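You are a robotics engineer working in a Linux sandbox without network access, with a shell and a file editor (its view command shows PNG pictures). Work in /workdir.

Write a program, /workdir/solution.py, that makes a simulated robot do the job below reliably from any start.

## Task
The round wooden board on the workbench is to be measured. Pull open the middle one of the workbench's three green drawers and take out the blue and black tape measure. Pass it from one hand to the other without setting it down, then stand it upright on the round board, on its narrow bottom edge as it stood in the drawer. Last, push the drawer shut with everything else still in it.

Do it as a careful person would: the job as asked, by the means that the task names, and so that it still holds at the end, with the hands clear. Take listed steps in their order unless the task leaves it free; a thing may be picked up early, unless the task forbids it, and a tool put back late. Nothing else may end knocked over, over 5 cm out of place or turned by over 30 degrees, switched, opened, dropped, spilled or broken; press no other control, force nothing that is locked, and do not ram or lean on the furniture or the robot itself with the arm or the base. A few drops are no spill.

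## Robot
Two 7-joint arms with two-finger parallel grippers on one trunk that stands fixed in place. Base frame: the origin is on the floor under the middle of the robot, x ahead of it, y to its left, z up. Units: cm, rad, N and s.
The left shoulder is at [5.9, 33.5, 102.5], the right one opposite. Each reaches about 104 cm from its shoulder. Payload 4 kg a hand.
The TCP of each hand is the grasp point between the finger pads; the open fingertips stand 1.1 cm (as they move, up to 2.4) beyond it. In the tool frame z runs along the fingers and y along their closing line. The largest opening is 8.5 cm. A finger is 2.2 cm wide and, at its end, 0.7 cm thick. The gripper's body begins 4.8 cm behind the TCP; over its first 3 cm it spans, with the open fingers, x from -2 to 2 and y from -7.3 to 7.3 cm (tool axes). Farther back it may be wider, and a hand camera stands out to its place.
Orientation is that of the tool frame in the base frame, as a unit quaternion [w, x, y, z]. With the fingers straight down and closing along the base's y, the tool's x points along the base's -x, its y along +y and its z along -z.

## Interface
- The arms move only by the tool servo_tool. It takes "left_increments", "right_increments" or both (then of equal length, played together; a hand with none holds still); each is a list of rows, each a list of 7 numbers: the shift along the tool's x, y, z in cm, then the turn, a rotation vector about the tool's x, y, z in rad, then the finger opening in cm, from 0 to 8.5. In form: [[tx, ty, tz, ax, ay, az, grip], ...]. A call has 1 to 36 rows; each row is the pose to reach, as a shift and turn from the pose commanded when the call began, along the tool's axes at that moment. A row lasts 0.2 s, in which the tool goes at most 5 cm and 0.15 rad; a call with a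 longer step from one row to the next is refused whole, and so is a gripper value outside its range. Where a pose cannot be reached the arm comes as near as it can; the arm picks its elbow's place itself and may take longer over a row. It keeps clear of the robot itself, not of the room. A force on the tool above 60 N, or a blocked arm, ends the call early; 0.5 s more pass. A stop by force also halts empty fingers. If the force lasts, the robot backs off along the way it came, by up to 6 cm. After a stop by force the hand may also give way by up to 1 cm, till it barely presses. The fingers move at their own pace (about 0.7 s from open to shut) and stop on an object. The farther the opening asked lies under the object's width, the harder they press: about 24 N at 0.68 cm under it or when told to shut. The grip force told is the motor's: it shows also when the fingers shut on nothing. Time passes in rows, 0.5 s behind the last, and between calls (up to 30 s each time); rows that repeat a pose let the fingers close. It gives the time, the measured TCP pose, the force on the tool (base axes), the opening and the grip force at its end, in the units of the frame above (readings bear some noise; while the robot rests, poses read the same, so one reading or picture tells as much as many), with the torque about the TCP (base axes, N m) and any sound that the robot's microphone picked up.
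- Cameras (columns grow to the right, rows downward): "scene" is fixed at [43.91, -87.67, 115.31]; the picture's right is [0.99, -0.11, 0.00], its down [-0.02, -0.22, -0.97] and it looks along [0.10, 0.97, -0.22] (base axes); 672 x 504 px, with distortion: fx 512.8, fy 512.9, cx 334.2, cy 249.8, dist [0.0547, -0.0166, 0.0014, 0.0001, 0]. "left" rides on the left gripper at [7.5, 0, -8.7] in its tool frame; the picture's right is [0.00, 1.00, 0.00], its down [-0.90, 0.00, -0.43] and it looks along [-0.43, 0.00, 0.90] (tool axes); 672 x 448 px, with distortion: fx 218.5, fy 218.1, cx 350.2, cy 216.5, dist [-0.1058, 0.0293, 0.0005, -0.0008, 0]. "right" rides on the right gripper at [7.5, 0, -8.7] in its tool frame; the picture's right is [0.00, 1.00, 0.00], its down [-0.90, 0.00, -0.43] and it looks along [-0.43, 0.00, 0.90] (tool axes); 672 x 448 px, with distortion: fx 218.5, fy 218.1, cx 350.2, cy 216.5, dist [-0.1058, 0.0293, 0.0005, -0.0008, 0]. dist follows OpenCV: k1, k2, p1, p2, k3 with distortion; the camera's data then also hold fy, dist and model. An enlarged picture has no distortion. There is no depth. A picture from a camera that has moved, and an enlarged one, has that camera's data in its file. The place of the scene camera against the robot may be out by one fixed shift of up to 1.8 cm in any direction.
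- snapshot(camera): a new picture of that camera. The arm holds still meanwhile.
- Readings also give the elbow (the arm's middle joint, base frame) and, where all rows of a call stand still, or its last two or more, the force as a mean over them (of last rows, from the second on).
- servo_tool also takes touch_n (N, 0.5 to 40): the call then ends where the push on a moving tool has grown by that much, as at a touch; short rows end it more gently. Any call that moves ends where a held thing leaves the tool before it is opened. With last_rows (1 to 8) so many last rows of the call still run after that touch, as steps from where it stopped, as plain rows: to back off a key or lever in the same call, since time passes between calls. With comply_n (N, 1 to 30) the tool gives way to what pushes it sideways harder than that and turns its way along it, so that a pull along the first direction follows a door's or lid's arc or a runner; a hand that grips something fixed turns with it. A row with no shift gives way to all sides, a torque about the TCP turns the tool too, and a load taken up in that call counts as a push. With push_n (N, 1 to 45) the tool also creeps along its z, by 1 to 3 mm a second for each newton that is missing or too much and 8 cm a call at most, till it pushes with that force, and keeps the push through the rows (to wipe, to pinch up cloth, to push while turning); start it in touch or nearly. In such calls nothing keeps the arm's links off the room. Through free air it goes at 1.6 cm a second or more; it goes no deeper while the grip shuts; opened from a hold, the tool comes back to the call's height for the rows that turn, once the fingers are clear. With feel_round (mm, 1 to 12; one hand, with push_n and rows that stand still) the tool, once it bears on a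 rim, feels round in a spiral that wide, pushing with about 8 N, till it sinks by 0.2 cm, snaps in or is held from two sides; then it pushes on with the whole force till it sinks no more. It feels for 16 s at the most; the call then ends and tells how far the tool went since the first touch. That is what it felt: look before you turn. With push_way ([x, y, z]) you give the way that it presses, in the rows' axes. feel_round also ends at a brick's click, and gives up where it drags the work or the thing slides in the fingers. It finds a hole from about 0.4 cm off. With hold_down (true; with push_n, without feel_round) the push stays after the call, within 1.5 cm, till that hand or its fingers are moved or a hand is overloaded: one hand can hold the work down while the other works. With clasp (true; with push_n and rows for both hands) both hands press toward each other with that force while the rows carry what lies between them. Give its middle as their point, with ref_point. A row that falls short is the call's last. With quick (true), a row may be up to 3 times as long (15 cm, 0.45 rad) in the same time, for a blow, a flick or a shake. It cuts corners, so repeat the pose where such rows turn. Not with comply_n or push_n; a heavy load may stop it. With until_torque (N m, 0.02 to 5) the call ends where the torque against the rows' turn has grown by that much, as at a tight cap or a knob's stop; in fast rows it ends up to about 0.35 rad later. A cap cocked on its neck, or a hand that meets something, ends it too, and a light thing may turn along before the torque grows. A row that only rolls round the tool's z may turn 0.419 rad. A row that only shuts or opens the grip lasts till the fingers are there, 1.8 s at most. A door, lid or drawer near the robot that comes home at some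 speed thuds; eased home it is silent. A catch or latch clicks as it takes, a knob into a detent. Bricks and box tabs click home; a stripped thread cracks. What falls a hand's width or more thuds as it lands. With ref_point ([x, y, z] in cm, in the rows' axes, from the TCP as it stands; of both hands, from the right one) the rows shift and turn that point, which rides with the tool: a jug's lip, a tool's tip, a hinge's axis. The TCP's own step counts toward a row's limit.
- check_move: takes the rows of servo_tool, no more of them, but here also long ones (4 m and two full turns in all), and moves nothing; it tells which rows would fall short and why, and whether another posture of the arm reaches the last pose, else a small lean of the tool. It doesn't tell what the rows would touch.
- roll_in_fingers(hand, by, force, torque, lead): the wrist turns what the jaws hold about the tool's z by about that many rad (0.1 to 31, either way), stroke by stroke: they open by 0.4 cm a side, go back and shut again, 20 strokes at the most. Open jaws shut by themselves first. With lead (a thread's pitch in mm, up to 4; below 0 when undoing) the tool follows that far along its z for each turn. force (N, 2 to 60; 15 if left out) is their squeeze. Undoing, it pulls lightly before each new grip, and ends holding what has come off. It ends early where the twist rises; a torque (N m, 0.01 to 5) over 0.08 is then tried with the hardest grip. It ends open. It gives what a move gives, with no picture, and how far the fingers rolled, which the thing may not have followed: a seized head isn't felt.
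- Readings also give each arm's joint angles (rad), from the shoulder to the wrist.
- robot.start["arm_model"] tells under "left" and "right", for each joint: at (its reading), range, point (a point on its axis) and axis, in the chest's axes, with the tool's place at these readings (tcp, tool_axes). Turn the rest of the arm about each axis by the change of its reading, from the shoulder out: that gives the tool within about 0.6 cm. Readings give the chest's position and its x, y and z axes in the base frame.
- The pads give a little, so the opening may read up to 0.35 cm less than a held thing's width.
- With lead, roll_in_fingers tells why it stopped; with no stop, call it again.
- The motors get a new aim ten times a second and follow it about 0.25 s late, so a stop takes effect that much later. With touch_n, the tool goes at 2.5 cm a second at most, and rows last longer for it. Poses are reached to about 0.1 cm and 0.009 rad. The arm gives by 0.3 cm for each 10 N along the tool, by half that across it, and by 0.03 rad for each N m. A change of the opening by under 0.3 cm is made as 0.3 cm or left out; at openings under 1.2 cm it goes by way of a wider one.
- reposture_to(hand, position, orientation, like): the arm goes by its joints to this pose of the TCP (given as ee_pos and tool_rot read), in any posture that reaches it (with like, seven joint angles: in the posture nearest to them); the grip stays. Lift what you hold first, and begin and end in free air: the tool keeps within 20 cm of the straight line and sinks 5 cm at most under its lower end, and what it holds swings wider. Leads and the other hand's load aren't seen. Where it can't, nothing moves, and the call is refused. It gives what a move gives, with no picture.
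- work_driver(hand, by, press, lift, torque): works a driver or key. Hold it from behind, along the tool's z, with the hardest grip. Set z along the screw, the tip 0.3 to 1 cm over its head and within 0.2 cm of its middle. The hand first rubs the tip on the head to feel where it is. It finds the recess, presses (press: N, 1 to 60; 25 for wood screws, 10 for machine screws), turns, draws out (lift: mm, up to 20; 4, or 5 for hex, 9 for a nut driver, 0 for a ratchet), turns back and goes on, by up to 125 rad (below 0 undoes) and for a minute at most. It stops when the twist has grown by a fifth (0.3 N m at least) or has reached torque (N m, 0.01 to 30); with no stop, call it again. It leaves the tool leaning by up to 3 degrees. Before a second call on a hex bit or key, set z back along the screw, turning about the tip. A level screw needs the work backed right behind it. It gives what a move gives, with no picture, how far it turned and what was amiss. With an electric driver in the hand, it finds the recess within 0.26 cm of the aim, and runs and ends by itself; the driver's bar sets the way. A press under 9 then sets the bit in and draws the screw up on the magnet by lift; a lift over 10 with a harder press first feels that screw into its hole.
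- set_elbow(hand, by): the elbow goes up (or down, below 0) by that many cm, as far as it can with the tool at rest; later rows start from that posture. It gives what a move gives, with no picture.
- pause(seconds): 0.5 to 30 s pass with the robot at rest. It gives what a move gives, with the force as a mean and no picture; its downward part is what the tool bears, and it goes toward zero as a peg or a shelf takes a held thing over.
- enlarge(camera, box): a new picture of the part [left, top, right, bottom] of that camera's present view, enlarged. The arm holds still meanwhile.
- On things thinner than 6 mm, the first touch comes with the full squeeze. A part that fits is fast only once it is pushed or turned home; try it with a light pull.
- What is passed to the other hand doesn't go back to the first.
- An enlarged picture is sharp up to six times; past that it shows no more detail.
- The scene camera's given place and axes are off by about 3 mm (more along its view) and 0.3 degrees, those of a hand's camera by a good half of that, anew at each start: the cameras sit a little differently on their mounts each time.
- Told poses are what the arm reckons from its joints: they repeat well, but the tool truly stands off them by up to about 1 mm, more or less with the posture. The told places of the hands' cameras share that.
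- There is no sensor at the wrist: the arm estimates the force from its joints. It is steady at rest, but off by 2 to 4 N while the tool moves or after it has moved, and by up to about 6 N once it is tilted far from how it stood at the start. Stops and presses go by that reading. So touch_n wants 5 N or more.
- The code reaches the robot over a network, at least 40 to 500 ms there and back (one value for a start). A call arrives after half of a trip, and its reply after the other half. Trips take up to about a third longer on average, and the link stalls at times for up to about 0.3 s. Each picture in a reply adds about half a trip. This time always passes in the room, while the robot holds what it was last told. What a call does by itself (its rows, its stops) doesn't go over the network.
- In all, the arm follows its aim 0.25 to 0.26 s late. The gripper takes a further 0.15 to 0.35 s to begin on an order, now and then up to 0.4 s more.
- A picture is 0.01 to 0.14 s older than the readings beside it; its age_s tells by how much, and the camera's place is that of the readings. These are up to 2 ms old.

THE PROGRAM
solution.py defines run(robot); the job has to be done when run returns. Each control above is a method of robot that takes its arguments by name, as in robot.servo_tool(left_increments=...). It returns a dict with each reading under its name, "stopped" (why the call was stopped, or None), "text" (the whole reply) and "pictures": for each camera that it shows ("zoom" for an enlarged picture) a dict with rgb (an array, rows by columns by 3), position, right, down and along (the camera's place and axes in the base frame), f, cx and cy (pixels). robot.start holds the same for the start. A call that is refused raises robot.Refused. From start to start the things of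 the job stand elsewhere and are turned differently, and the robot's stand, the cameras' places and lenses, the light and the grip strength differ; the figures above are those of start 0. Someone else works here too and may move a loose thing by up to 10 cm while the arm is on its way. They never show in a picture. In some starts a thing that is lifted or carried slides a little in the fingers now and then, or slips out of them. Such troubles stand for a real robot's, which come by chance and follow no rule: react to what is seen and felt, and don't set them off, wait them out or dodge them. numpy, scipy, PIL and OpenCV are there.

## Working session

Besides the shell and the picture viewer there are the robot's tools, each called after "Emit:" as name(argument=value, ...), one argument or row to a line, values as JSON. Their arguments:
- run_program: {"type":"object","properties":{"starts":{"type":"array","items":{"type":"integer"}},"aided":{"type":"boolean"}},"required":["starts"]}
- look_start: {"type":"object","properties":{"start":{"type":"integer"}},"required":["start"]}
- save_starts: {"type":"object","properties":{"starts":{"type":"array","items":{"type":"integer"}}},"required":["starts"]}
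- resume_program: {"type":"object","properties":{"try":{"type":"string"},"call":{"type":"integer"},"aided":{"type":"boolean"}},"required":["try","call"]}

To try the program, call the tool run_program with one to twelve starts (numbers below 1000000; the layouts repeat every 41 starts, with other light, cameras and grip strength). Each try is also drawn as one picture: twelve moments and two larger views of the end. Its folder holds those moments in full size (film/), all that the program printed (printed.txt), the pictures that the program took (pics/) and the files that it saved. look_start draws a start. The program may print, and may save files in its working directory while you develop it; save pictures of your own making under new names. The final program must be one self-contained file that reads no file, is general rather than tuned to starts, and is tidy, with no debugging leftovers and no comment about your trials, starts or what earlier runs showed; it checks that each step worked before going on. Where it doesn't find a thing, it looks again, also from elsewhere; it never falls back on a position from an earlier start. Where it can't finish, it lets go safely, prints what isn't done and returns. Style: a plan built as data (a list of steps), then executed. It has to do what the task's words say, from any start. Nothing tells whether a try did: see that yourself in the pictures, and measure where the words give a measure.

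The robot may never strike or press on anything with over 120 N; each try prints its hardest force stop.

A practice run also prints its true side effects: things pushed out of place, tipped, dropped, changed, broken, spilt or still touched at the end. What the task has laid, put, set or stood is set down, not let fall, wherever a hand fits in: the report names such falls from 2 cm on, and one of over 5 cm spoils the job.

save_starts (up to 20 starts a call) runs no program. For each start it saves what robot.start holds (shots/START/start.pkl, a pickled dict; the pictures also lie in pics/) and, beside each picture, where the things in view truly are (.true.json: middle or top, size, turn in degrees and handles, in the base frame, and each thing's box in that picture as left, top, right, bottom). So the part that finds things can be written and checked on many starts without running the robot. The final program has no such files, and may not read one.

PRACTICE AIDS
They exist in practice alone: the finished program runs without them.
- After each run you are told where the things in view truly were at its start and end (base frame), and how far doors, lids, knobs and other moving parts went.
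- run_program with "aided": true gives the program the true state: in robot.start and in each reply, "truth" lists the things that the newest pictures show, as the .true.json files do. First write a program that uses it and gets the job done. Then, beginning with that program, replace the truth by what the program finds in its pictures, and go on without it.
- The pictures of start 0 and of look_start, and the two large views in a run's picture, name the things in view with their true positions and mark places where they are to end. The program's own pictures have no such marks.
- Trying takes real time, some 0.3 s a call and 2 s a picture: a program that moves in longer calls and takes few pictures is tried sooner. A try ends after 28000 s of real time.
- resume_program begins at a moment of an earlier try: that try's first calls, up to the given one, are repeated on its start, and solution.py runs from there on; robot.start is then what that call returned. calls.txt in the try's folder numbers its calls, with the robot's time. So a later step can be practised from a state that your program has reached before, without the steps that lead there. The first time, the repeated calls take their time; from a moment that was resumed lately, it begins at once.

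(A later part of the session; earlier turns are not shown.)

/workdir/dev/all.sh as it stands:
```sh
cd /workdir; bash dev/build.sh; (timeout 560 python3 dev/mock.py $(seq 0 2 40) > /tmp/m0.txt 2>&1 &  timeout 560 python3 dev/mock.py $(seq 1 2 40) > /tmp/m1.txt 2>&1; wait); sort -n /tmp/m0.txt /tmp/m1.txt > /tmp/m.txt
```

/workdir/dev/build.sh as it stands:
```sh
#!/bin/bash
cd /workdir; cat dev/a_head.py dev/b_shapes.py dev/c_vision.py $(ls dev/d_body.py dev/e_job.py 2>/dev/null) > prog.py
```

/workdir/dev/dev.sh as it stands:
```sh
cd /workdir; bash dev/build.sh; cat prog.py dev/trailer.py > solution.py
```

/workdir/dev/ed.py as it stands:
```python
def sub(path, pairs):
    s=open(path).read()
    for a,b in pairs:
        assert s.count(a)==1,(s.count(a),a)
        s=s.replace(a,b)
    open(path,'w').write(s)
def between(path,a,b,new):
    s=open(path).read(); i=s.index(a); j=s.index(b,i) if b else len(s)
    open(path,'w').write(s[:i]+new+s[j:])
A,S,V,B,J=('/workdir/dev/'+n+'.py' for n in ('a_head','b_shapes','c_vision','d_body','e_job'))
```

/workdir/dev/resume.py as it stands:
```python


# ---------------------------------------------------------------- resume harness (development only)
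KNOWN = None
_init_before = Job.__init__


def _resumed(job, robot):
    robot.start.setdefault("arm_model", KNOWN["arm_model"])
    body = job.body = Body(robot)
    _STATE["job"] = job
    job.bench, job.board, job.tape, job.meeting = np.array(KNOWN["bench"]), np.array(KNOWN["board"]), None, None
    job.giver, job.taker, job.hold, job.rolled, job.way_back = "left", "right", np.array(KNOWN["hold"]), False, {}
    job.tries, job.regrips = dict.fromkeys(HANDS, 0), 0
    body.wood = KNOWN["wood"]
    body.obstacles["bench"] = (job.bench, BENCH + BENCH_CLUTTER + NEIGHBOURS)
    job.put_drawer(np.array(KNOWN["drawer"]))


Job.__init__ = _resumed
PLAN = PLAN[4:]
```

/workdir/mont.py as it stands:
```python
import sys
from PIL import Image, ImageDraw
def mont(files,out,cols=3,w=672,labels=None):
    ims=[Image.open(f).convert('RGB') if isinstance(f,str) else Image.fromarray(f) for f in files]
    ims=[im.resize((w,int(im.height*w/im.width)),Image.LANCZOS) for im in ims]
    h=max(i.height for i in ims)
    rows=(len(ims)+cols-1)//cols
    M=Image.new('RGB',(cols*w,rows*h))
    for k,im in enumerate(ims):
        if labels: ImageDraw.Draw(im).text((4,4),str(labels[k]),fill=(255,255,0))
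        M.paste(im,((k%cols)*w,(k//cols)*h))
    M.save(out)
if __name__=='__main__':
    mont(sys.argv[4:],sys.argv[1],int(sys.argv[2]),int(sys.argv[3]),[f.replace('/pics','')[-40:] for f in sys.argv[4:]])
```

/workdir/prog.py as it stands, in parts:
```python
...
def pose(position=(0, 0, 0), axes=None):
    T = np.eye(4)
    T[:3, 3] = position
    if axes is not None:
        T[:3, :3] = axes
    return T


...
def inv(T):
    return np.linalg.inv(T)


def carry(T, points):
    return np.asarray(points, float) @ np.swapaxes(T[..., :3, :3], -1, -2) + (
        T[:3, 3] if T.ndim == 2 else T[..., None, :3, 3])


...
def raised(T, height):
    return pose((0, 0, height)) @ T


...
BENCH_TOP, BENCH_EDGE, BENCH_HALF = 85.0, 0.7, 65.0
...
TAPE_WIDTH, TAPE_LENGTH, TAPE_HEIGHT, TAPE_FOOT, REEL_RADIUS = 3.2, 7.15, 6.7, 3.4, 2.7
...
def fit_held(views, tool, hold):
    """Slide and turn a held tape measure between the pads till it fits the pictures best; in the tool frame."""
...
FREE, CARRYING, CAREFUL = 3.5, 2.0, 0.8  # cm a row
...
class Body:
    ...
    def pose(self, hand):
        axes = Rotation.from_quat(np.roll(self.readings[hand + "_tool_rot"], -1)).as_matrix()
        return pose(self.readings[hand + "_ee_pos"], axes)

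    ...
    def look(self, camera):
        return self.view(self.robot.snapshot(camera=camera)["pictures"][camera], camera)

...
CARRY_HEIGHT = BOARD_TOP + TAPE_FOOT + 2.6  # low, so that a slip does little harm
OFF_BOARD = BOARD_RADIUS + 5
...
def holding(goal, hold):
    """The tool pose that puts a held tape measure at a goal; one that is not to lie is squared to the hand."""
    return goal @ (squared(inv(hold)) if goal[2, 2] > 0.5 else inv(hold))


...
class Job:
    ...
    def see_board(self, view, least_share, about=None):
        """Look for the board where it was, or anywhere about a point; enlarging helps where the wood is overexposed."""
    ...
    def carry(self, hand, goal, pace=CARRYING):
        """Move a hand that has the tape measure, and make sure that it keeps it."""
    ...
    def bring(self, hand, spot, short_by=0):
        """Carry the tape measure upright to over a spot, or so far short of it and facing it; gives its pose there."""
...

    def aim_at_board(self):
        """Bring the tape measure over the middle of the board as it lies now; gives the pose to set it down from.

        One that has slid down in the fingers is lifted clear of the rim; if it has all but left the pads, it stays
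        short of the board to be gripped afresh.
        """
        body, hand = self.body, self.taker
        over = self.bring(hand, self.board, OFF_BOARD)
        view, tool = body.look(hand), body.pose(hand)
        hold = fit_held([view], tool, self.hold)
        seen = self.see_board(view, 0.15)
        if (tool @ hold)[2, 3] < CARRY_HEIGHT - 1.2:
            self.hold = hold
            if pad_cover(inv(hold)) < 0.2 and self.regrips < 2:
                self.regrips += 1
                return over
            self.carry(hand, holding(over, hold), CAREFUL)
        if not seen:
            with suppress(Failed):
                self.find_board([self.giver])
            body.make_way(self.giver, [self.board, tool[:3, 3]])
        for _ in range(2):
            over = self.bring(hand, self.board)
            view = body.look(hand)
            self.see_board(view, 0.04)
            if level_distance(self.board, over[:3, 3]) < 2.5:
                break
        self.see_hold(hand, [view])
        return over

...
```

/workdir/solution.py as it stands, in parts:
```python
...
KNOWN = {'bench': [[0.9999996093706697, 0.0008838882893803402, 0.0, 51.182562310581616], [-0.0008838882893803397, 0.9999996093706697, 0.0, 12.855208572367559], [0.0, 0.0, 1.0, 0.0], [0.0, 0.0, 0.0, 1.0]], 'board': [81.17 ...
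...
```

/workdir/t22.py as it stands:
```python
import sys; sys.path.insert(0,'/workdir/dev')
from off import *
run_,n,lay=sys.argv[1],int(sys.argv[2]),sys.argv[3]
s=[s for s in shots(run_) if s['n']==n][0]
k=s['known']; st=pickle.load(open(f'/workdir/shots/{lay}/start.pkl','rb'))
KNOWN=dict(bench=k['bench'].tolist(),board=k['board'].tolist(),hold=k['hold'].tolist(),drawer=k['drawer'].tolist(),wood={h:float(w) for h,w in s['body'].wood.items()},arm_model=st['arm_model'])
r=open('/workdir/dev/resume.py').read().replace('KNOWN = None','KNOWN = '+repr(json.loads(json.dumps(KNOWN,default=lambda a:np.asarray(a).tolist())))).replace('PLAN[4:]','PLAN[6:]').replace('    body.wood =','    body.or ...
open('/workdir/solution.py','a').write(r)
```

```bash
cd /workdir; sed -n '1,/== move/p' runs/036_start4139/log.txt | cut -c1-130 | sed 's/ q=.*//' ; python3 mont.py m.png 3 500 $(ls runs/036_start4139/pics/*.png | tail -3)
```

```text
[0 0s] == stand it on the round board
    1 serv r p=[66.57  9.04 92.17] w=8.51,3.2 G=37.6 F=[ 0.3  0.3 -1.5]
    2 serv r p=[66.66  9.05 92.43] w=8.51,3.2 G=37.3 F=[ 0.7  0.8 -1.5]
[3 115s] see_board True 0.15 [81.17  3.43 87.  ] 
    4 serv r p=[67.44  9.8  95.22] w=8.51,3.2 G=38.1 F=[ 1.3 -1.6 -1.9]
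    5 serv r p=[81.21  3.32 95.1 ] w=8.51,3.2 G=37.6 F=[ 0.8 -0.5 -0.7]
[6 121s] see_board True 0.04 [81.17  3.83 87.  ] 
[6 121s] see_hold moved [-0.06 -0.15  0.68]  prior 
    7 serv r p=[81.11  3.4  95.04] w=8.51,3.2 G=37.7 F=[ 0.7 -0.3 -0.1]
    8 serv r p=[81.08  3.46 94.19] w=8.51,3.2 G=38.4 F=[ 1.6 -0.4  0.7]
[8 127s] serv right stopped in row 15 (right hand): the force on the tool changed by as much as was asked; the commanded pose now 
    9 serv r p=[81.09  3.45 94.19] w=8.51,3.2 G=37.8 F=[ 1.8 -0.1  1.5]
[9 129s] serv right stopped in row 7 (right hand): the force on the tool changed by as much as was asked; the commanded pose now l
    10 serv r p=[81.01  3.37 94.18] w=8.51,3.2 G=38.4 F=[1.7 0.2 0.7]
    11 serv r p=[81.01  3.37 94.17] w=8.51,6.05 G=0.0 F=[ 1.7 -0.2  0.3]
    12 serv r p=[76.8  -0.45 96.3 ] w=8.51,6.05 G=0.0 F=[ 2.5 -0.7  0. ]
    13 serv r p=[ 72.58  -4.17 104.38] w=8.51,8.51 G=0.0 F=[ 1.5 -0.8  0.2]
[14 136s] see_board True 0.4 [81.17  3.83 87.  ] 
[14 136s] see_tape [53.38 -8.4  90.4 ] 43 up=1 
[14 136s] == move the hands away
```

View /workdir/m.png

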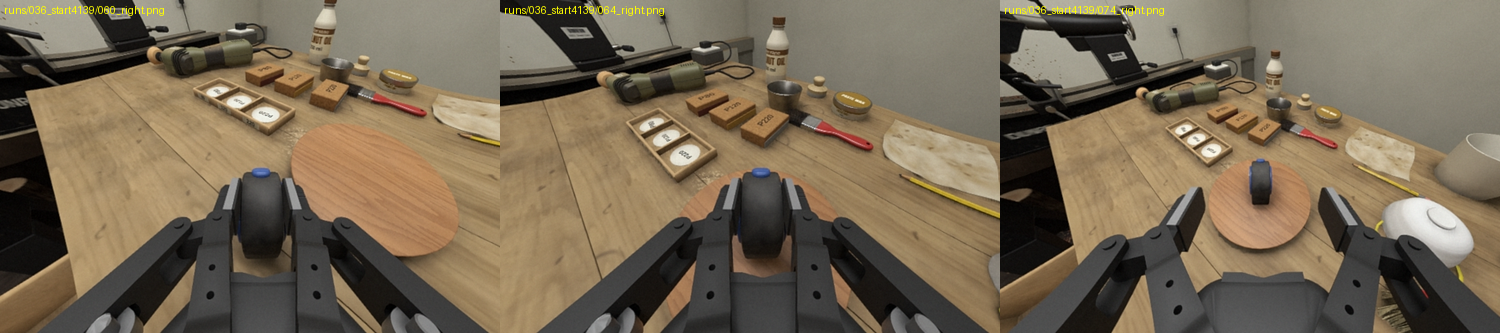

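```bash
cd /workdir; sed -n '/== stand/,/see_tape/p' runs/029_start2084/log.txt | cut -c1-120 | sed 's/ q=.*//'; grep -n "regrips" dev/*.py
```

```text
[64 148s] == stand it on the round board
    65 serv l p=[ 35.01  57.85 110.12] w=8.52,3.2 G=0.0 F=[0.7 0.2 0.6]
    66 serv r p=[61.31 13.52 93.07] w=8.52,3.2 G=43.5 F=[ 0.9  0.8 -0.3]
    67 serv r p=[76.04 -1.01 93.07] w=8.52,3.32 G=43.5 F=[-0.2  1.3 -1.2]
    69 serv r p=[76.47 -1.12 93.14] w=8.52,3.28 G=43.7 F=[ 0.7  1.  -0.8]
    70 serv r p=[76.6  -1.27 93.06] w=8.52,3.28 G=44.3 F=[ 1.8  1.3 -1.1]
[70 162s] serv right stopped in row 9 (right hand): the force on the tool changed by as much as was asked; the commanded
    71 serv r p=[76.61 -1.24 93.03] w=8.52,3.28 G=43.5 F=[ 0.3  3.  -1.3]
[71 164s] serv right stopped in row 8 (right hand): the force on the tool changed by as much as was asked; the commanded
    72 serv r p=[76.61 -1.25 93.03] w=8.52,3.28 G=43.5 F=[ 0.   3.6 -1.8]
    73 serv r p=[76.6  -1.25 93.03] w=8.52,6.08 G=0.1 F=[ 0.4  3.  -2.2]
    74 serv r p=[71.76  1.66 95.21] w=8.52,6.08 G=0.1 F=[ 1.8  0.1 -1. ]
    75 serv r p=[ 66.94   4.42 103.25] w=8.52,8.48 G=0.1 F=[ 1.   2.4 -2.3]
[76 170s] see_board True 0.4 [ 88.02 -11.78  87.  ] 
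[76 170s] see_tape [56.42 -5.12 88.4 ] -21 up=1 
dev/e_job.py:167:        self.regrips = 0
dev/e_job.py:780:            if pad_cover(inv(hold)) < 0.2 and self.regrips < 2:
dev/e_job.py:781:                self.regrips += 1
dev/resume.py:14:    job.tries, job.regrips = dict.fromkeys(HANDS, 0), 0
```

```bash
cd /workdir; export OMP_NUM_THREADS=1 OPENBLAS_NUM_THREADS=1; python3 - <<'E'
import sys; sys.path.insert(0,'dev')
from ed import *
s=open(J).read()
a=s.index('    def aim_at_board'); b=s.index('        if not seen:\n            with suppress(Failed):')
s=s[:a]+'''    def aim_at_board(self):
        """Bring the tape measure over the middle of the board as it lies now; gives the pose to set it down from."""
        body, hand = self.body, self.taker
        over = self.bring(hand, self.board, OFF_BOARD)
        view, tool = body.look(hand), body.pose(hand)
        seen = self.see_board(view, 0.15)
        sunk = CARRY_HEIGHT - (tool @ fit_held([view], tool, self.hold))[2, 3]
        if sunk > 1:  # Lift it clear of the rim; to the hand's own camera a slide looks shorter than it is.
            self.hold = inv(tool) @ raised(tool @ self.hold, -min(1.5 * sunk, CARRY_HEIGHT - TAPE_FOOT - BENCH_TOP))
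            self.carry(hand, holding(over, self.hold), CAREFUL)
'''+s[b:]
s=s.replace('        self.regrips = 0\n','')
open(J,'w').write(s)
E
sed -i 's/job.tries, job.regrips = dict.fromkeys(HANDS, 0), 0/job.tries = dict.fromkeys(HANDS, 0)/' dev/resume.py; sed -n '/def aim_at_board/,/def clear_hands/p' dev/e_job.py; bash dev/dev.sh; awk 'length>120' prog.py; python3 t22.py '035_start4139' 41 39
```

```text
    def aim_at_board(self):
        """Bring the tape measure over the middle of the board as it lies now; gives the pose to set it down from."""
        body, hand = self.body, self.taker
        over = self.bring(hand, self.board, OFF_BOARD)
        view, tool = body.look(hand), body.pose(hand)
        seen = self.see_board(view, 0.15)
        sunk = CARRY_HEIGHT - (tool @ fit_held([view], tool, self.hold))[2, 3]
        if sunk > 1:  # Lift it clear of the rim; to the hand's own camera a slide looks shorter than it is.
            self.hold = inv(tool) @ raised(tool @ self.hold, -min(1.5 * sunk, CARRY_HEIGHT - TAPE_FOOT - BENCH_TOP))
            self.carry(hand, holding(over, self.hold), CAREFUL)
        if not seen:
            with suppress(Failed):
                self.find_board([self.giver])
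            body.make_way(self.giver, [self.board, tool[:3, 3]])
        for _ in range(2):
            over = self.bring(hand, self.board)
            view = body.look(hand)
            self.see_board(view, 0.04)
            if level_distance(self.board, over[:3, 3]) < 2.5:
                break
        self.see_hold(hand, [view])
        return over

    def clear_hands(self):
```

Emit:
resume_program(
  try="runs/034_start4139",
  call=40,
)

```text
start 4139: the program ran to its end; ended at 189 s after 26 calls; force stops 0; side effects: none; picture: runs/037_start4139/film.png
truly, at the start (base frame, cm): measuring drawer middle [71.9, 13.0, 71.5], slid to 0.0 (shut 0.0, open 32.0); cherry cheese board middle [81.3, 3.8, 86.0], turned -92.0 degrees
truly, at the end (base frame, cm): measuring drawer middle [71.9, 13.0, 71.5], slid to 0.0 (shut 0.0, open 32.0); tape measure middle [81.5, 3.7, 90.3], turned 42.0 degrees; cherry cheese board middle [81.3, 3.8, 86.0], turned -93.0 degrees; hex key middle [28.5, 95.6, 97.4], turned 0.0 degrees; steel drift pin middle [24.2, 93.4, 93.2], turned 0.0 degrees; round magnet middle [28.5, 97.1, 98.1], turned 0.0 degrees; belt door middle [11.8, 97.4, 103.0], turned to 0.0 degrees (shut 0.0, open 85.0); round magnet middle [24.0, 96.4, 91.1], turned 0.0 degrees; round magnet middle [30.0, 96.8, 88.4], turned 0.0 degrees; tool rest middle [55.4, 93.3, 103.6], turned to -0.0 degrees (shut -30.0, open 10.0); rest clamp lever middle [58.3, 87.2, 95.0], turned to 0.0 degrees (shut 0.0, open 70.0); hand brush middle [81.5, -34.0, 88.9], turned 92.0 degrees
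truly, parts that move: measuring drawer slides from 0 (shut) to 320 (open) mm: 0 at the start, 0 to 223.7 on the way, 0 at the end; calliper leg turns from 0 (shut) to 70 (open) degrees: 0 at the start, 0 to 0 on the way, 0 at the end; lathe parts drawer slides from 0 (shut) to 320 (open) mm: 0 at the start, 0 to 0 on the way, 0 at the end; belt door turns from 0 (shut) to 85 (open) degrees: 0 at the start, 0 to 0 on the way, 0 at the end; tool rest turns from -30 (shut) to 10 (open) degrees: -0 at the start, -0 to -0 on the way, -0 at the end; rest clamp lever turns from 0 (shut) to 70 (open) degrees: 0 at the start, 0 to 0 on the way, 0 at the end
Done.
```

```bash
cd /workdir; export OMP_NUM_THREADS=1 OPENBLAS_NUM_THREADS=1; sed -n '1,/== move/p' runs/037_start4139/log.txt | cut -c1-100 | sed 's/ q=.*//' | head -12; sed -n 65,69p runs/029_start2084/calls.txt; bash dev/dev.sh; python3 t22.py '029_start2084' 68 34
```

```text
[0 0s] == stand it on the round board
    1 serv r p=[66.62  9.04 92.13] w=8.51,3.2 G=37.4 F=[ 0.3  1.2 -2.3]
    2 serv r p=[66.67  9.16 92.5 ] w=8.51,3.2 G=37.1 F=[ 1.4  0.5 -1.7]
[3 115s] see_board True 0.15 [81.17  3.43 87.  ] 
    4 serv r p=[80.22  2.59 92.43] w=8.51,3.2 G=37.0 F=[ 1.3  0.4 -0.5]
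[5 119s] see_board True 0.04 [81.17  3.83 87.  ] 
[5 119s] see_hold moved [-0.33  0.1  -1.59]  prior 
    6 serv r p=[80.43  2.85 92.48] w=8.51,3.2 G=36.8 F=[ 0.   0.6 -1. ]
    7 serv r p=[80.52  2.86 89.81] w=8.51,3.2 G=36.7 F=[ 2.6 -1.7  0.6]
[7 127s] serv right stopped in row 28 (right hand): the force on the tool changed by as much as was 
    8 serv r p=[80.52  2.86 89.81] w=8.51,3.2 G=37.2 F=[ 2.6 -1.7  0.5]
    9 serv r p=[80.52  2.86 89.81] w=8.51,6.05 G=0.1 F=[ 2.  -1.1  0.7]
65 152.7 s servo_tool
66 154.1 s servo_tool
67 158.3 s servo_tool
68 158.3 s snapshot
69 159.6 s servo_tool
```

Emit:
resume_program(
  try="runs/029_start2084",
  call=67,
)

```text
start 2084: the program ran to its end; ended at 243 s after 36 calls; force stops 0; side effects: none; picture: runs/038_start2084/film.png
truly, at the start (base frame, cm): 
truly, at the end (base frame, cm): measuring drawer middle [71.9, 3.0, 71.5], slid to 0.0 (shut 0.0, open 32.0); tape measure middle [87.7, -11.3, 90.3], turned 7.0 degrees; cherry cheese board middle [87.9, -11.8, 86.0], turned -89.0 degrees; red-capped centre marker middle [25.5, 85.2, 107.2], turned 0.0 degrees; hook magnet middle [29.0, 86.6, 107.7], turned 0.0 degrees; steel drift pin middle [24.2, 83.4, 93.2], turned 0.0 degrees; belt door middle [11.8, 87.4, 103.0], turned to 0.0 degrees (shut 0.0, open 85.0); start button middle [13.0, 90.1, 118.8], slid to -0.0 (shut 0.0, open 0.4); base clamp lever middle [57.8, 75.3, 80.6], turned to 0.0 degrees (shut 0.0, open 60.0); stop button middle [8.0, 90.1, 118.8], slid to -0.0 (shut 0.0, open 0.4); hand brush middle [81.5, -43.9, 88.9], turned 92.0 degrees
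truly, parts that move: measuring drawer slides from 0 (shut) to 320 (open) mm: 223.8 at the start, 0 to 295.6 on the way, 0 at the end; belt door turns from 0 (shut) to 85 (open) degrees: 0 at the start, 0 to 0 on the way, 0 at the end; start button slides from 0 (shut) to 4 (open) mm: -0 at the start, -0 to -0 on the way, -0 at the end; base clamp lever turns from 0 (shut) to 60 (open) degrees: 0 at the start, 0 to 0 on the way, 0 at the end; stop button slides from 0 (shut) to 4 (open) mm: -0 at the start, -0 to -0 on the way, -0 at the end; lathe parts drawer slides from 0 (shut) to 320 (open) mm: 0 at the start, 0 to 0 on the way, 0 at the end; abrasives drawer slides from 0 (shut) to 320 (open) mm: 0 at the start, 0 to 0 on the way, 0 at the end
Done.
```

```bash
cd /workdir; sed -n '1,/== move/p' runs/038_start2084/log.txt | cut -c1-100 | sed 's/ q=.*//' | head -16; cat dev/inject.py; cat dev/inj.sh
```

```text
[0 0s] == stand it on the round board
    1 serv r p=[76.08 -1.   93.07] w=8.52,3.32 G=44.5 F=[ 0.3  1.3 -1.1]
    2 serv r p=[76.15 -1.03 93.14] w=8.52,3.32 G=44.5 F=[ 0.6  1.  -1.6]
[3 161s] see_board True 0.15 [ 87.62 -11.38  87.  ] 
    4 serv r p=[76.11 -1.01 97.83] w=8.52,3.32 G=43.3 F=[-0.2  1.2 -4.5]
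    5 serv r p=[ 86.31 -11.4   97.65] w=8.52,3.32 G=43.8 F=[ 1.5  0.7 -3.9]
[6 166s] see_board True 0.04 [ 88.02 -11.78  87.  ] 
[6 166s] see_hold moved [ 0.57 -0.01 -1.59]  prior 
    7 serv r p=[ 86.04 -11.39  97.7 ] w=8.52,3.28 G=44.0 F=[ 2.1  1.1 -3.5]
    8 serv r p=[ 85.98 -11.42  95.12] w=8.52,3.28 G=43.8 F=[ 1.4  1.1 -0.6]
[8 173s] serv right stopped in row 26 (right hand): the force on the tool changed by as much as was 
    9 serv r p=[ 85.99 -11.43  95.15] w=8.52,3.28 G=43.8 F=[ 1.4  0.7 -3. ]
    10 serv r p=[ 86.02 -11.44  95.15] w=8.52,6.08 G=0.1 F=[ 2.3  1.5 -0.8]
    11 serv r p=[ 80.66 -11.46  97.83] w=8.52,6.12 G=0.1 F=[-0.2  1.6 -0.4]
    12 serv r p=[ 75.23 -11.47 106.52] w=8.52,8.52 G=0.0 F=[ 0.5  0.9 -0.6]
[13 179s] see_board True 0.4 [ 88.02 -11.78  87.  ] 


# ---------------------------------------------------------------- injected drops (development only)
SCENES = None
_plain_carry = Job.carry


def _carry(job, hand, goal, *a):
    key = (_STATE["step"][:4])
    _STATE[key] = _STATE.get(key, 0) + 1
    scene = SCENES.get(round(job.body.robot.start["left_ee_pos"][0] * 100), [])
    for step, count, lean, *share in scene:
        if (step, count) == (key, _STATE[key]) and lean == 99:
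            body = job.body
            now = body.pose(hand)
            body.probe(hand, (now @ from_rows(share[0] * as_row(inv(now) @ goal)[None]))[0], CARRYING)
            _say("INJECT pinch", scene, "at", carry(inv(job.bench), (body.pose(hand) @ job.hold)[:3, 3]), show=True)
            body.grip(hand, 3.6)
            body.grip(hand, 0)
    _plain_carry(job, hand, goal, *a)
    for step, count, lean, *ahead in scene:
        if (step, count) == (key, _STATE[key]) and lean != 99:
            body = job.body
            if ahead:
                way = (job.board - goal[:3, 3]) * (1, 1, 0)
                goal = pose(ahead[0] * unit(way)) @ goal
                body.probe(hand, goal, CARRYING)
            tape = goal @ job.hold
            _say("INJECT", scene, "at", carry(inv(job.bench), tape[:3, 3]), show=True)
            if abs(lean) > 500:
                roll = lean - 1000 * np.sign(lean)
                opts = [Option(hand, 0, [raised(tape, 0.5) @ turn(Y, r) @ inv(job.hold)]) for r in (roll, -roll)]
                o = body.choose(opts, straight=True)[0].option
                body.probe(hand, o.poses[0], CARRYING)
                _say("rolled", (body.pose(hand) @ job.hold)[2, :3], show=True)
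            elif lean:
                sign = 1 if (tape[:3, 1] @ (body.arms[hand].shoulder - tape[:3, 3])) < 0 else -1
                body.probe(hand, tape @ turn(X, sign * lean) @ inv(job.hold), CARRYING)
            body.grip(hand, 7)
            body.probe(hand, raised(backed(body.pose(hand), 6), 2), FREE)
            body.grip(hand, 0)
            _plain_carry(job, hand, body.pose(hand), *a)


Job.carry = _carry
# usage: bash dev/inj.sh '{start:[(step,count,lean)]}'
cd /workdir; bash dev/dev.sh; python3 - "$1" <<'P'
import sys,pickle
sc=eval(sys.argv[1]); m={round(pickle.load(open(f'shots/{i}/start.pkl','rb'))['left_ee_pos'][0]*100):v for i,v in sc.items()}
s=open('dev/inject.py').read().replace('SCENES = None',f'SCENES = {m}')
open('solution.py','a').write(s)
P
```

```bash
cd /workdir; export OMP_NUM_THREADS=1 OPENBLAS_NUM_THREADS=1; bash dev/all.sh; wc -l < /tmp/m.txt; grep -c "clea:.* t=" /tmp/m.txt; grep -i "error\|not done\|fail\|Trace" /tmp/m.txt | head -5; bash dev/build.sh; cp prog.py solution.py; cp dev/[a-e]_*.py dev/bak5/; md5sum solution.py; tail -3 solution.py; grep -c "_STATE\|KNOWN" solution.py
```

```text
41
41
7b428c8adea8199e0572b23248fb2c9e  solution.py
            print("Not done:", "; ".join(name for name, _ in PLAN[number:]))
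            return
    print("Done.")
0
```

Emit:
run_program(
  starts=[8200,8201,8203,8205,8207,8208,8210,8211,8212,8215,8222,8228],
)

```text
start 8200: the program ran to its end; ended at 253 s after 81 calls; force stops 0; side effects: none; picture: runs/039_start8200/film.png
truly, at the start (base frame, cm): measuring drawer middle [76.9, -2.0, 71.5], slid to 0.0 (shut 0.0, open 32.0); cherry cheese board middle [78.2, -9.4, 86.0], turned 77.0 degrees
truly, at the end (base frame, cm): measuring drawer middle [76.9, -2.0, 71.5], slid to 0.02 (shut 0.0, open 32.0); tape measure middle [78.9, -9.2, 90.3], turned -176.0 degrees; cherry cheese board middle [78.2, -9.4, 86.0], turned 77.0 degrees; red-capped centre marker middle [30.5, 80.2, 107.2], turned 0.0 degrees; hook magnet middle [34.0, 81.6, 107.7], turned 0.0 degrees; rest clamp lever middle [63.3, 72.2, 95.0], turned to 0.0 degrees (shut 0.0, open 70.0); tool rest middle [60.4, 78.4, 103.6], turned to -0.0 degrees (shut -30.0, open 10.0); hex key middle [33.5, 80.6, 97.4], turned 0.0 degrees; steel drift pin middle [29.2, 78.4, 93.2], turned 0.0 degrees; base clamp lever middle [62.8, 70.3, 80.6], turned to 0.0 degrees (shut 0.0, open 60.0); belt door middle [16.8, 82.4, 103.0], turned to 0.0 degrees (shut 0.0, open 85.0)
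truly, parts that move: measuring drawer slides from 0 (shut) to 320 (open) mm: 0 at the start, 0 to 283.6 on the way, 0.2 at the end; calliper leg turns from 0 (shut) to 70 (open) degrees: 0 at the start, 0 to 0 on the way, 0 at the end; lathe parts drawer slides from 0 (shut) to 320 (open) mm: 0 at the start, 0 to 0 on the way, 0 at the end; rest clamp lever turns from 0 (shut) to 70 (open) degrees: 0 at the start, 0 to 0 on the way, 0 at the end; tool rest turns from -30 (shut) to 10 (open) degrees: -0 at the start, -0 to -0 on the way, -0 at the end; speed dial turns from 0 (shut) to 270 (open) degrees: 54 at the start, 54 to 54 on the way, 54 at the end; base clamp lever turns from 0 (shut) to 60 (open) degrees: 0 at the start, 0 to 0 on the way, 0 at the end; belt door turns from 0 (shut) to 85 (open) degrees: 0 at the start, 0 to 0 on the way, 0 at the end
take the tape measure out: the tape measure slipped from the left hand
Done.

start 8201: the program ran to its end; ended at 182 s after 63 calls; force stops 0; side effects: none; picture: runs/039_start8201/film.png
truly, at the start (base frame, cm): 
truly, at the end (base frame, cm): measuring drawer middle [76.9, 3.0, 71.5], slid to -0.0 (shut 0.0, open 32.0); tape measure middle [73.5, -8.7, 90.3], turned 21.0 degrees; cherry cheese board middle [73.7, -9.1, 86.0], turned 137.0 degrees; belt door middle [16.8, 87.4, 103.0], turned to 0.0 degrees (shut 0.0, open 85.0); belt tension lever middle [1.5, 79.1, 96.8], turned to -0.0 degrees (shut 0.0, open 22.0)
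truly, parts that move: measuring drawer slides from 0 (shut) to 320 (open) mm: 274.4 at the start, -0 to 274.4 on the way, -0 at the end; rest clamp lever turns from 0 (shut) to 70 (open) degrees: 0 at the start, 0 to 0 on the way, 0 at the end; base clamp lever turns from 0 (shut) to 60 (open) degrees: 0 at the start, 0 to 0 on the way, 0 at the end; calliper leg turns from 0 (shut) to 70 (open) degrees: 0 at the start, 0 to 0 on the way, 0 at the end; abrasives drawer slides from 0 (shut) to 320 (open) mm: 0 at the start, 0 to 0 on the way, 0 at the end; finishes cupboard door turns from 0 (shut) to 105 (open) degrees: 0 at the start, 0 to 0 on the way, 0 at the end; lathe parts drawer slides from 0 (shut) to 320 (open) mm: 0 at the start, 0 to 0 on the way, 0 at the end; belt door turns from 0 (shut) to 85 (open) degrees: 0 at the start, 0 to 0 on the way, 0 at the end
Done.

start 8203: the program ran to its end; ended at 192 s after 66 calls; force stops 0; side effects: none; picture: runs/039_start8203/film.png
truly, at the start (base frame, cm): measuring drawer middle [71.9, -2.0, 71.5], slid to 0.0 (shut 0.0, open 32.0); cherry cheese board middle [90.4, -17.9, 86.0], turned 5.0 degrees
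truly, at the end (base frame, cm): measuring drawer middle [71.9, -2.0, 71.5], slid to 0.0 (shut 0.0, open 32.0); tape measure middle [90.3, -17.5, 90.3], turned 26.0 degrees; cherry cheese board middle [90.4, -17.9, 86.0], turned 5.0 degrees; rest clamp lever middle [58.3, 72.2, 95.0], turned to 0.0 degrees (shut 0.0, open 70.0); tool rest middle [55.4, 78.3, 103.6], turned to -0.0 degrees (shut -30.0, open 10.0); red-capped centre marker middle [25.5, 80.2, 107.2], turned 0.0 degrees; base clamp lever middle [57.8, 70.3, 80.6], turned to 0.0 degrees (shut 0.0, open 60.0); speed dial middle [21.0, 83.6, 117.5], turned to 54.0 degrees (shut 0.0, open 270.0)
truly, parts that move: measuring drawer slides from 0 (shut) to 320 (open) mm: 0 at the start, 0 to 223.5 on the way, 0 at the end; abrasives drawer slides from 0 (shut) to 320 (open) mm: 0 at the start, 0 to 0 on the way, 0 at the end; calliper leg turns from 0 (shut) to 70 (open) degrees: 0 at the start, 0 to 0 on the way, 0 at the end; finishes cupboard door turns from 0 (shut) to 105 (open) degrees: 0 at the start, 0 to 0 on the way, 0 at the end; rest clamp lever turns from 0 (shut) to 70 (open) degrees: 0 at the start, 0 to 0 on the way, 0 at the end; lathe parts drawer slides from 0 (shut) to 320 (open) mm: 0 at the start, 0 to 0 on the way, 0 at the end; tool rest turns from -30 (shut) to 10 (open) degrees: -0 at the start, -0 to -0 on the way, -0 at the end; base clamp lever turns from 0 (shut) to 60 (open) degrees: 0 at the start, 0 to 0 on the way, 0 at the end
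Done.

start 8205: the program ran to its end; ended at 168 s after 64 calls; force stops 0; side effects: none; picture: runs/039_start8205/film.png
truly, at the start (base frame, cm): measuring drawer middle [81.9, 3.0, 71.5], slid to 0.0 (shut 0.0, open 32.0); cherry cheese board middle [90.2, -11.1, 86.0], turned 68.0 degrees
truly, at the end (base frame, cm): measuring drawer middle [81.9, 3.0, 71.5], slid to 0.0 (shut 0.0, open 32.0); tape measure middle [90.3, -10.7, 90.3], turned -150.0 degrees; cherry cheese board middle [90.2, -11.1, 86.0], turned 68.0 degrees; red-capped centre marker middle [35.5, 85.2, 107.2], turned 0.0 degrees; hex key middle [38.5, 85.6, 97.4], turned 0.0 degrees; steel drift pin middle [34.2, 83.5, 93.2], turned 0.0 degrees; belt door middle [21.8, 87.4, 103.0], turned to 0.0 degrees (shut 0.0, open 85.0); start button middle [23.0, 90.1, 118.8], slid to -0.0 (shut 0.0, open 0.4); stop button middle [18.0, 90.1, 118.8], slid to -0.0 (shut 0.0, open 0.4); belt tension lever middle [6.5, 79.1, 96.8], turned to -0.0 degrees (shut 0.0, open 22.0); tool rest middle [65.4, 83.4, 103.6], turned to -0.0 degrees (shut -30.0, open 10.0); direction switch middle [10.0, 90.3, 118.8], turned to 0.0 degrees (shut 0.0, open 90.0); lathe spindle middle [20.1, 100.0, 108.0], turned to -0.0 degrees (shut 0.0, open 360.0)
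truly, parts that move: measuring drawer slides from 0 (shut) to 320 (open) mm: 0 at the start, 0 to 296.8 on the way, 0 at the end; lathe parts drawer slides from 0 (shut) to 320 (open) mm: 0 at the start, 0 to 0 on the way, 0 at the end; speed dial turns from 0 (shut) to 270 (open) degrees: 54 at the start, 54 to 54 on the way, 54 at the end; belt door turns from 0 (shut) to 85 (open) degrees: 0 at the start, 0 to 0 on the way, 0 at the end; start button slides from 0 (shut) to 4 (open) mm: -0 at the start, -0 to -0 on the way, -0 at the end; stop button slides from 0 (shut) to 4 (open) mm: -0 at the start, -0 to -0 on the way, -0 at the end; belt tension lever turns from 0 (shut) to 22 (open) degrees: -0 at the start, -0 to -0 on the way, -0 at the end; rest clamp lever turns from 0 (shut) to 70 (open) degrees: 0 at the start, 0 to 0 on the way, 0 at the end
Done.

start 8207: the program ran to its end; ended at 224 s after 79 calls; force stops 0; side effects: none; picture: runs/039_start8207/film.png
truly, at the start (base frame, cm): measuring drawer middle [71.9, 3.0, 71.5], slid to 0.0 (shut 0.0, open 32.0); cherry cheese board middle [93.5, -12.5, 86.0], turned 90.0 degrees
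truly, at the end (base frame, cm): measuring drawer middle [71.9, 3.0, 71.5], slid to 0.0 (shut 0.0, open 32.0); tape measure middle [93.5, -12.1, 90.3], turned -2.0 degrees; cherry cheese board middle [93.5, -12.5, 86.0], turned 90.0 degrees; hex key middle [28.5, 85.6, 97.4], turned 0.0 degrees; tool rest middle [55.4, 83.3, 103.6], turned to -0.0 degrees (shut -30.0, open 10.0); steel drift pin middle [24.2, 83.4, 93.2], turned 0.0 degrees; rest clamp lever middle [58.3, 77.2, 95.0], turned to 0.0 degrees (shut 0.0, open 70.0); belt door middle [11.8, 87.4, 103.0], turned to 0.0 degrees (shut 0.0, open 85.0); base clamp lever middle [57.8, 75.3, 80.6], turned to 0.0 degrees (shut 0.0, open 60.0); hand brush middle [81.5, -44.0, 88.9], turned 92.0 degrees
truly, parts that move: measuring drawer slides from 0 (shut) to 320 (open) mm: 0 at the start, 0 to 225.6 on the way, 0 at the end; lathe parts drawer slides from 0 (shut) to 320 (open) mm: 0 at the start, 0 to 0 on the way, 0 at the end; tool rest turns from -30 (shut) to 10 (open) degrees: -0 at the start, -0 to -0 on the way, -0 at the end; rest clamp lever turns from 0 (shut) to 70 (open) degrees: 0 at the start, 0 to 0 on the way, 0 at the end; belt door turns from 0 (shut) to 85 (open) degrees: 0 at the start, 0 to 0 on the way, 0 at the end; start button slides from 0 (shut) to 4 (open) mm: -0 at the start, -0 to -0 on the way, -0 at the end; base clamp lever turns from 0 (shut) to 60 (open) degrees: 0 at the start, 0 to 0 on the way, 0 at the end; stop button slides from 0 (shut) to 4 (open) mm: -0 at the start, -0 to -0 on the way, -0 at the end
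take the tape measure out: the tape measure slipped from the left hand
Done.

start 8208: the program ran to its end; ended at 220 s after 87 calls; force stops 0; side effects: none; picture: runs/039_start8208/film.png
truly, at the start (base frame, cm): measuring drawer middle [71.9, 3.0, 71.5], slid to 0.0 (shut 0.0, open 32.0); cherry cheese board middle [80.5, -13.5, 86.0], turned 177.0 degrees
truly, at the end (base frame, cm): measuring drawer middle [71.9, 3.0, 71.5], slid to -0.0 (shut 0.0, open 32.0); tape measure middle [80.2, -13.7, 90.3], turned -166.0 degrees; cherry cheese board middle [80.5, -13.5, 86.0], turned 177.0 degrees; red-capped centre marker middle [25.5, 85.2, 107.2], turned 0.0 degrees; hook magnet middle [29.0, 86.6, 107.7], turned 0.0 degrees; hex key middle [28.5, 85.6, 97.4], turned 0.0 degrees; tool rest middle [55.4, 83.3, 103.6], turned to -0.0 degrees (shut -30.0, open 10.0); steel drift pin middle [24.2, 83.4, 93.2], turned 0.0 degrees; rest clamp lever middle [58.3, 77.2, 95.0], turned to 0.0 degrees (shut 0.0, open 70.0); belt door middle [11.8, 87.4, 103.0], turned to 0.0 degrees (shut 0.0, open 85.0); base clamp lever middle [57.8, 75.3, 80.6], turned to 0.0 degrees (shut 0.0, open 60.0)
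truly, parts that move: measuring drawer slides from 0 (shut) to 320 (open) mm: 0 at the start, 0 to 295.2 on the way, -0 at the end; tool rest turns from -30 (shut) to 10 (open) degrees: -0 at the start, -0 to -0 on the way, -0 at the end; rest clamp lever turns from 0 (shut) to 70 (open) degrees: 0 at the start, 0 to 0 on the way, 0 at the end; belt door turns from 0 (shut) to 85 (open) degrees: 0 at the start, 0 to 0 on the way, 0 at the end; start button slides from 0 (shut) to 4 (open) mm: -0 at the start, -0 to -0 on the way, -0 at the end; base clamp lever turns from 0 (shut) to 60 (open) degrees: 0 at the start, 0 to 0 on the way, 0 at the end; calliper leg turns from 0 (shut) to 70 (open) degrees: 0 at the start, 0 to 0 on the way, 0 at the end; lathe parts drawer slides from 0 (shut) to 320 (open) mm: 0 at the start, 0 to 0 on the way, 0 at the end
Done.

start 8210: the program ran to its end; ended at 186 s after 67 calls; force stops 0; side effects: none; picture: runs/039_start8210/film.png
truly, at the start (base frame, cm): measuring drawer middle [76.9, 13.0, 71.5], slid to 0.0 (shut 0.0, open 32.0); cherry cheese board middle [92.1, 1.2, 86.0], turned -1.0 degrees
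truly, at the end (base frame, cm): measuring drawer middle [76.9, 13.0, 71.5], slid to 0.0 (shut 0.0, open 32.0); tape measure middle [92.0, 1.3, 90.3], turned -5.0 degrees; cherry cheese board middle [92.1, 1.2, 86.0], turned -1.0 degrees; belt tension lever middle [1.5, 89.1, 96.8], turned to -0.0 degrees (shut 0.0, open 22.0); belt door middle [16.8, 97.4, 103.0], turned to 0.0 degrees (shut 0.0, open 85.0); red-capped centre marker middle [30.5, 95.2, 107.2], turned 0.0 degrees; start button middle [18.0, 100.1, 118.8], slid to -0.0 (shut 0.0, open 0.4); speed dial middle [26.0, 98.6, 117.5], turned to 54.0 degrees (shut 0.0, open 270.0); direction switch middle [5.0, 100.3, 118.8], turned to 0.0 degrees (shut 0.0, open 90.0); steel drift pin middle [29.2, 93.4, 93.2], turned 0.0 degrees; hook magnet middle [34.0, 96.6, 107.7], turned 0.0 degrees; hex key middle [33.5, 95.6, 97.4], turned 0.0 degrees; lathe spindle middle [15.1, 110.0, 108.0], turned to -0.0 degrees (shut 0.0, open 360.0)
truly, parts that move: measuring drawer slides from 0 (shut) to 320 (open) mm: 0 at the start, 0 to 274.2 on the way, 0 at the end; belt door turns from 0 (shut) to 85 (open) degrees: 0 at the start, 0 to 0 on the way, 0 at the end; speed dial turns from 0 (shut) to 270 (open) degrees: 54 at the start, 54 to 54 on the way, 54 at the end; belt tension lever turns from 0 (shut) to 22 (open) degrees: -0 at the start, -0 to -0 on the way, -0 at the end; start button slides from 0 (shut) to 4 (open) mm: -0 at the start, -0 to -0 on the way, -0 at the end; stop button slides from 0 (shut) to 4 (open) mm: -0 at the start, -0 to -0 on the way, -0 at the end; lathe spindle turns from 0 (shut) to 360 (open) degrees: -0 at the start, -0 to -0 on the way, -0 at the end; tool rest turns from -30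 (shut) to 10 (open) degrees: -0 at the start, -0 to -0 on the way, -0 at the end
Done.

start 8211: the program ran to its end; ended at 170 s after 64 calls; force stops 0; side effects: none; picture: runs/039_start8211/film.png
truly, at the start (base frame, cm): measuring drawer middle [71.9, 13.0, 71.5], slid to 0.0 (shut 0.0, open 32.0); cherry cheese board middle [87.6, 0.2, 86.0], turned -9.0 degrees
truly, at the end (base frame, cm): measuring drawer middle [71.9, 13.0, 71.5], slid to 0.0 (shut 0.0, open 32.0); tape measure middle [88.0, 0.1, 90.3], turned -142.0 degrees; cherry cheese board middle [87.6, 0.2, 86.0], turned -9.0 degrees; hook magnet middle [29.0, 96.6, 107.7], turned 0.0 degrees; rest clamp lever middle [58.3, 87.2, 95.0], turned to 0.0 degrees (shut 0.0, open 70.0); hex key middle [28.5, 95.6, 97.4], turned 0.0 degrees; tool rest middle [55.4, 93.4, 103.6], turned to -0.0 degrees (shut -30.0, open 10.0); round magnet middle [28.5, 97.1, 98.1], turned 0.0 degrees; steel drift pin middle [24.2, 93.4, 93.2], turned 0.0 degrees; hand brush middle [81.5, -33.9, 88.9], turned 92.0 degrees; round magnet middle [30.0, 96.8, 88.4], turned 0.0 degrees
truly, parts that move: measuring drawer slides from 0 (shut) to 320 (open) mm: 0 at the start, 0 to 225.1 on the way, 0 at the end; rest clamp lever turns from 0 (shut) to 70 (open) degrees: 0 at the start, 0 to 0 on the way, 0 at the end; tool rest turns from -30 (shut) to 10 (open) degrees: -0 at the start, -0 to -0 on the way, -0 at the end; abrasives drawer slides from 0 (shut) to 320 (open) mm: 0 at the start, 0 to 0 on the way, 0 at the end; finishes cupboard door turns from 0 (shut) to 105 (open) degrees: 0 at the start, 0 to 0 on the way, 0 at the end; lathe parts drawer slides from 0 (shut) to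 320 (open) mm: 0 at the start, 0 to 0 on the way, 0 at the end
Done.

start 8212: the program ran to its end; ended at 182 s after 66 calls; force stops 0; side effects: none; picture: runs/039_start8212/film.png
truly, at the start (base frame, cm): measuring drawer middle [81.9, 3.0, 71.5], slid to 0.0 (shut 0.0, open 32.0); cherry cheese board middle [83.2, -5.6, 86.0], turned -23.0 degrees
truly, at the end (base frame, cm): measuring drawer middle [81.9, 3.0, 71.5], slid to 0.0 (shut 0.0, open 32.0); tape measure middle [84.2, -5.3, 90.3], turned -145.0 degrees; cherry cheese board middle [83.2, -5.6, 86.0], turned -23.0 degrees; red-capped centre marker middle [35.5, 85.2, 107.2], turned 0.0 degrees; hook magnet middle [39.0, 86.6, 107.7], turned 0.0 degrees; hex key middle [38.5, 85.6, 97.4], turned 0.0 degrees; steel drift pin middle [34.2, 83.5, 93.2], turned 0.0 degrees; belt door middle [21.8, 87.4, 103.0], turned to 0.0 degrees (shut 0.0, open 85.0); start button middle [23.0, 90.1, 118.8], slid to -0.0 (shut 0.0, open 0.4); stop button middle [18.0, 90.1, 118.8], slid to -0.0 (shut 0.0, open 0.4); belt tension lever middle [6.5, 79.1, 96.8], turned to -0.0 degrees (shut 0.0, open 22.0); tool rest middle [65.4, 83.4, 103.6], turned to -0.0 degrees (shut -30.0, open 10.0); rest clamp lever middle [68.3, 77.2, 95.0], turned to 0.0 degrees (shut 0.0, open 70.0); direction switch middle [10.0, 90.3, 118.8], turned to 0.0 degrees (shut 0.0, open 90.0); lathe spindle middle [20.1, 100.0, 108.0], turned to -0.0 degrees (shut 0.0, open 360.0)
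truly, parts that move: measuring drawer slides from 0 (shut) to 320 (open) mm: 0 at the start, 0 to 295.6 on the way, 0 at the end; lathe parts drawer slides from 0 (shut) to 320 (open) mm: 0 at the start, 0 to 0 on the way, 0 at the end; speed dial turns from 0 (shut) to 270 (open) degrees: 54 at the start, 54 to 54 on the way, 54 at the end; belt door turns from 0 (shut) to 85 (open) degrees: 0 at the start, 0 to 0 on the way, 0 at the end; start button slides from 0 (shut) to 4 (open) mm: -0 at the start, -0 to -0 on the way, -0 at the end; stop button slides from 0 (shut) to 4 (open) mm: -0 at the start, -0 to -0 on the way, -0 at the end; belt tension lever turns from 0 (shut) to 22 (open) degrees: -0 at the start, -0 to -0 on the way, -0 at the end; tool rest turns from -30 (shut) to 10 (open) degrees: -0 at the start, -0 to -0 on the way, -0 at the end
Done.

start 8215: the program ran to its end; ended at 179 s after 62 calls; force stops 0; side effects: none; picture: runs/039_start8215/film.png
truly, at the start (base frame, cm): measuring drawer middle [71.9, -7.0, 71.5], slid to 0.0 (shut 0.0, open 32.0); cherry cheese board middle [71.1, -19.3, 86.0], turned 89.0 degrees
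truly, at the end (base frame, cm): measuring drawer middle [71.9, -7.0, 71.5], slid to 0.0 (shut 0.0, open 32.0); tape measure middle [71.2, -19.4, 90.3], turned -168.0 degrees; cherry cheese board middle [71.1, -19.3, 86.0], turned 89.0 degrees; rest clamp lever middle [58.3, 67.2, 95.0], turned to 0.0 degrees (shut 0.0, open 70.0); tool rest middle [55.4, 73.4, 103.6], turned to -0.0 degrees (shut -30.0, open 10.0); hook magnet middle [29.0, 76.6, 107.7], turned 0.0 degrees; red-capped centre marker middle [25.5, 75.2, 107.2], turned 0.0 degrees; hex key middle [28.5, 75.6, 97.4], turned 0.0 degrees; round magnet middle [28.5, 77.1, 98.1], turned 0.0 degrees; steel drift pin middle [24.2, 73.4, 93.2], turned 0.0 degrees; base clamp lever middle [57.8, 65.3, 80.6], turned to 0.0 degrees (shut 0.0, open 60.0); speed dial middle [20.9, 78.6, 117.5], turned to 54.0 degrees (shut 0.0, open 270.0); round magnet middle [30.0, 76.8, 88.4], turned 0.0 degrees; belt door middle [11.8, 77.4, 103.0], turned to 0.0 degrees (shut 0.0, open 85.0)
truly, parts that move: measuring drawer slides from 0 (shut) to 320 (open) mm: 0 at the start, 0 to 225.6 on the way, 0 at the end; abrasives drawer slides from 0 (shut) to 320 (open) mm: 0 at the start, 0 to 0 on the way, 0 at the end; finishes cupboard door turns from 0 (shut) to 105 (open) degrees: 0 at the start, 0 to 0 on the way, 0 at the end; rest clamp lever turns from 0 (shut) to 70 (open) degrees: 0 at the start, 0 to 0 on the way, 0 at the end; tool rest turns from -30 (shut) to 10 (open) degrees: -0 at the start, -0 to -0 on the way, -0 at the end; lathe parts drawer slides from 0 (shut) to 320 (open) mm: 0 at the start, 0 to 0 on the way, 0 at the end; base clamp lever turns from 0 (shut) to 60 (open) degrees: 0 at the start,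 0 to 0 on the way, 0 at the end; speed dial turns from 0 (shut) to 270 (open) degrees: 54 at the start, 54 to 54 on the way, 54 at the end
Done.

start 8222: the program ran to its end; ended at 209 s after 76 calls; force stops 0; side effects: none; picture: runs/039_start8222/film.png
truly, at the start (base frame, cm): measuring drawer middle [76.9, 8.0, 71.5], slid to 0.0 (shut 0.0, open 32.0); cherry cheese board middle [86.8, -7.3, 86.0], turned -160.0 degrees
truly, at the end (base frame, cm): measuring drawer middle [76.9, 8.0, 71.5], slid to 0.0 (shut 0.0, open 32.0); tape measure middle [86.8, -7.5, 90.3], turned -148.0 degrees; cherry cheese board middle [86.8, -7.3, 86.0], turned -160.0 degrees
truly, parts that move: measuring drawer slides from 0 (shut) to 320 (open) mm: 0 at the start, 0 to 273.8 on the way, 0 at the end; tool rest turns from -30 (shut) to 10 (open) degrees: -0 at the start, -0 to -0 on the way, -0 at the end; rest clamp lever turns from 0 (shut) to 70 (open) degrees: 0 at the start, 0 to 0 on the way, 0 at the end; calliper leg turns from 0 (shut) to 70 (open) degrees: 0 at the start, 0 to 0 on the way, 0 at the end; abrasives drawer slides from 0 (shut) to 320 (open) mm: 0 at the start, 0 to 0 on the way, 0 at the end; finishes cupboard door turns from 0 (shut) to 105 (open) degrees: 0 at the start, 0 to 0 on the way, 0 at the end; lathe parts drawer slides from 0 (shut) to 320 (open) mm: 0 at the start, 0 to 0 on the way, 0 at the end
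Done.

start 8228: the program ran to its end; ended at 241 s after 86 calls; force stops 0; side effects: none; picture: runs/039_start8228/film.png
truly, at the start (base frame, cm): measuring drawer middle [71.9, -2.0, 71.5], slid to 0.0 (shut 0.0, open 32.0); cherry cheese board middle [70.3, -21.4, 86.0], turned 90.0 degrees
truly, at the end (base frame, cm): measuring drawer middle [71.9, -2.0, 71.5], slid to -0.0 (shut 0.0, open 32.0); tape measure middle [70.3, -21.2, 90.3], turned 26.0 degrees; cherry cheese board middle [70.3, -21.4, 86.0], turned 90.0 degrees; tool rest middle [55.4, 78.4, 103.6], turned to -0.0 degrees (shut -30.0, open 10.0); rest clamp lever middle [58.3, 72.2, 95.0], turned to 0.0 degrees (shut 0.0, open 70.0); belt door middle [11.8, 82.4, 103.0], turned to 0.0 degrees (shut 0.0, open 85.0); start button middle [13.0, 85.1, 118.8], slid to -0.0 (shut 0.0, open 0.4); base clamp lever middle [57.8, 70.3, 80.6], turned to 0.0 degrees (shut 0.0, open 60.0); cherry bowl blank middle [54.2, 95.4, 108.0], turned 90.0 degrees; tool rest base middle [55.7, 88.5, 88.1], slid to 0.0 (shut -11.0, open 2.0); lathe spindle middle [10.1, 95.0, 108.0], turned to -0.0 degrees (shut 0.0, open 360.0)
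truly, parts that move: measuring drawer slides from 0 (shut) to 320 (open) mm: 0 at the start, 0 to 301.3 on the way, -0 at the end; calliper leg turns from 0 (shut) to 70 (open) degrees: 0 at the start, 0 to 0 on the way, 0 at the end; abrasives drawer slides from 0 (shut) to 320 (open) mm: 0 at the start, 0 to 0 on the way, 0 at the end; finishes cupboard door turns from 0 (shut) to 105 (open) degrees: 0 at the start, 0 to 0 on the way, 0 at the end; lathe parts drawer slides from 0 (shut) to 320 (open) mm: 0 at the start, 0 to 0 on the way, 0 at the end; tool rest turns from -30 (shut) to 10 (open) degrees: -0 at the start, -0 to -0 on the way, -0 at the end; rest clamp lever turns from 0 (shut) to 70 (open) degrees: 0 at the start, 0 to 0 on the way, 0 at the end; belt door turns from 0 (shut) to 85 (open) degrees: 0 at the start, 0 to 0 on the way, 0 at the end
Done.
```

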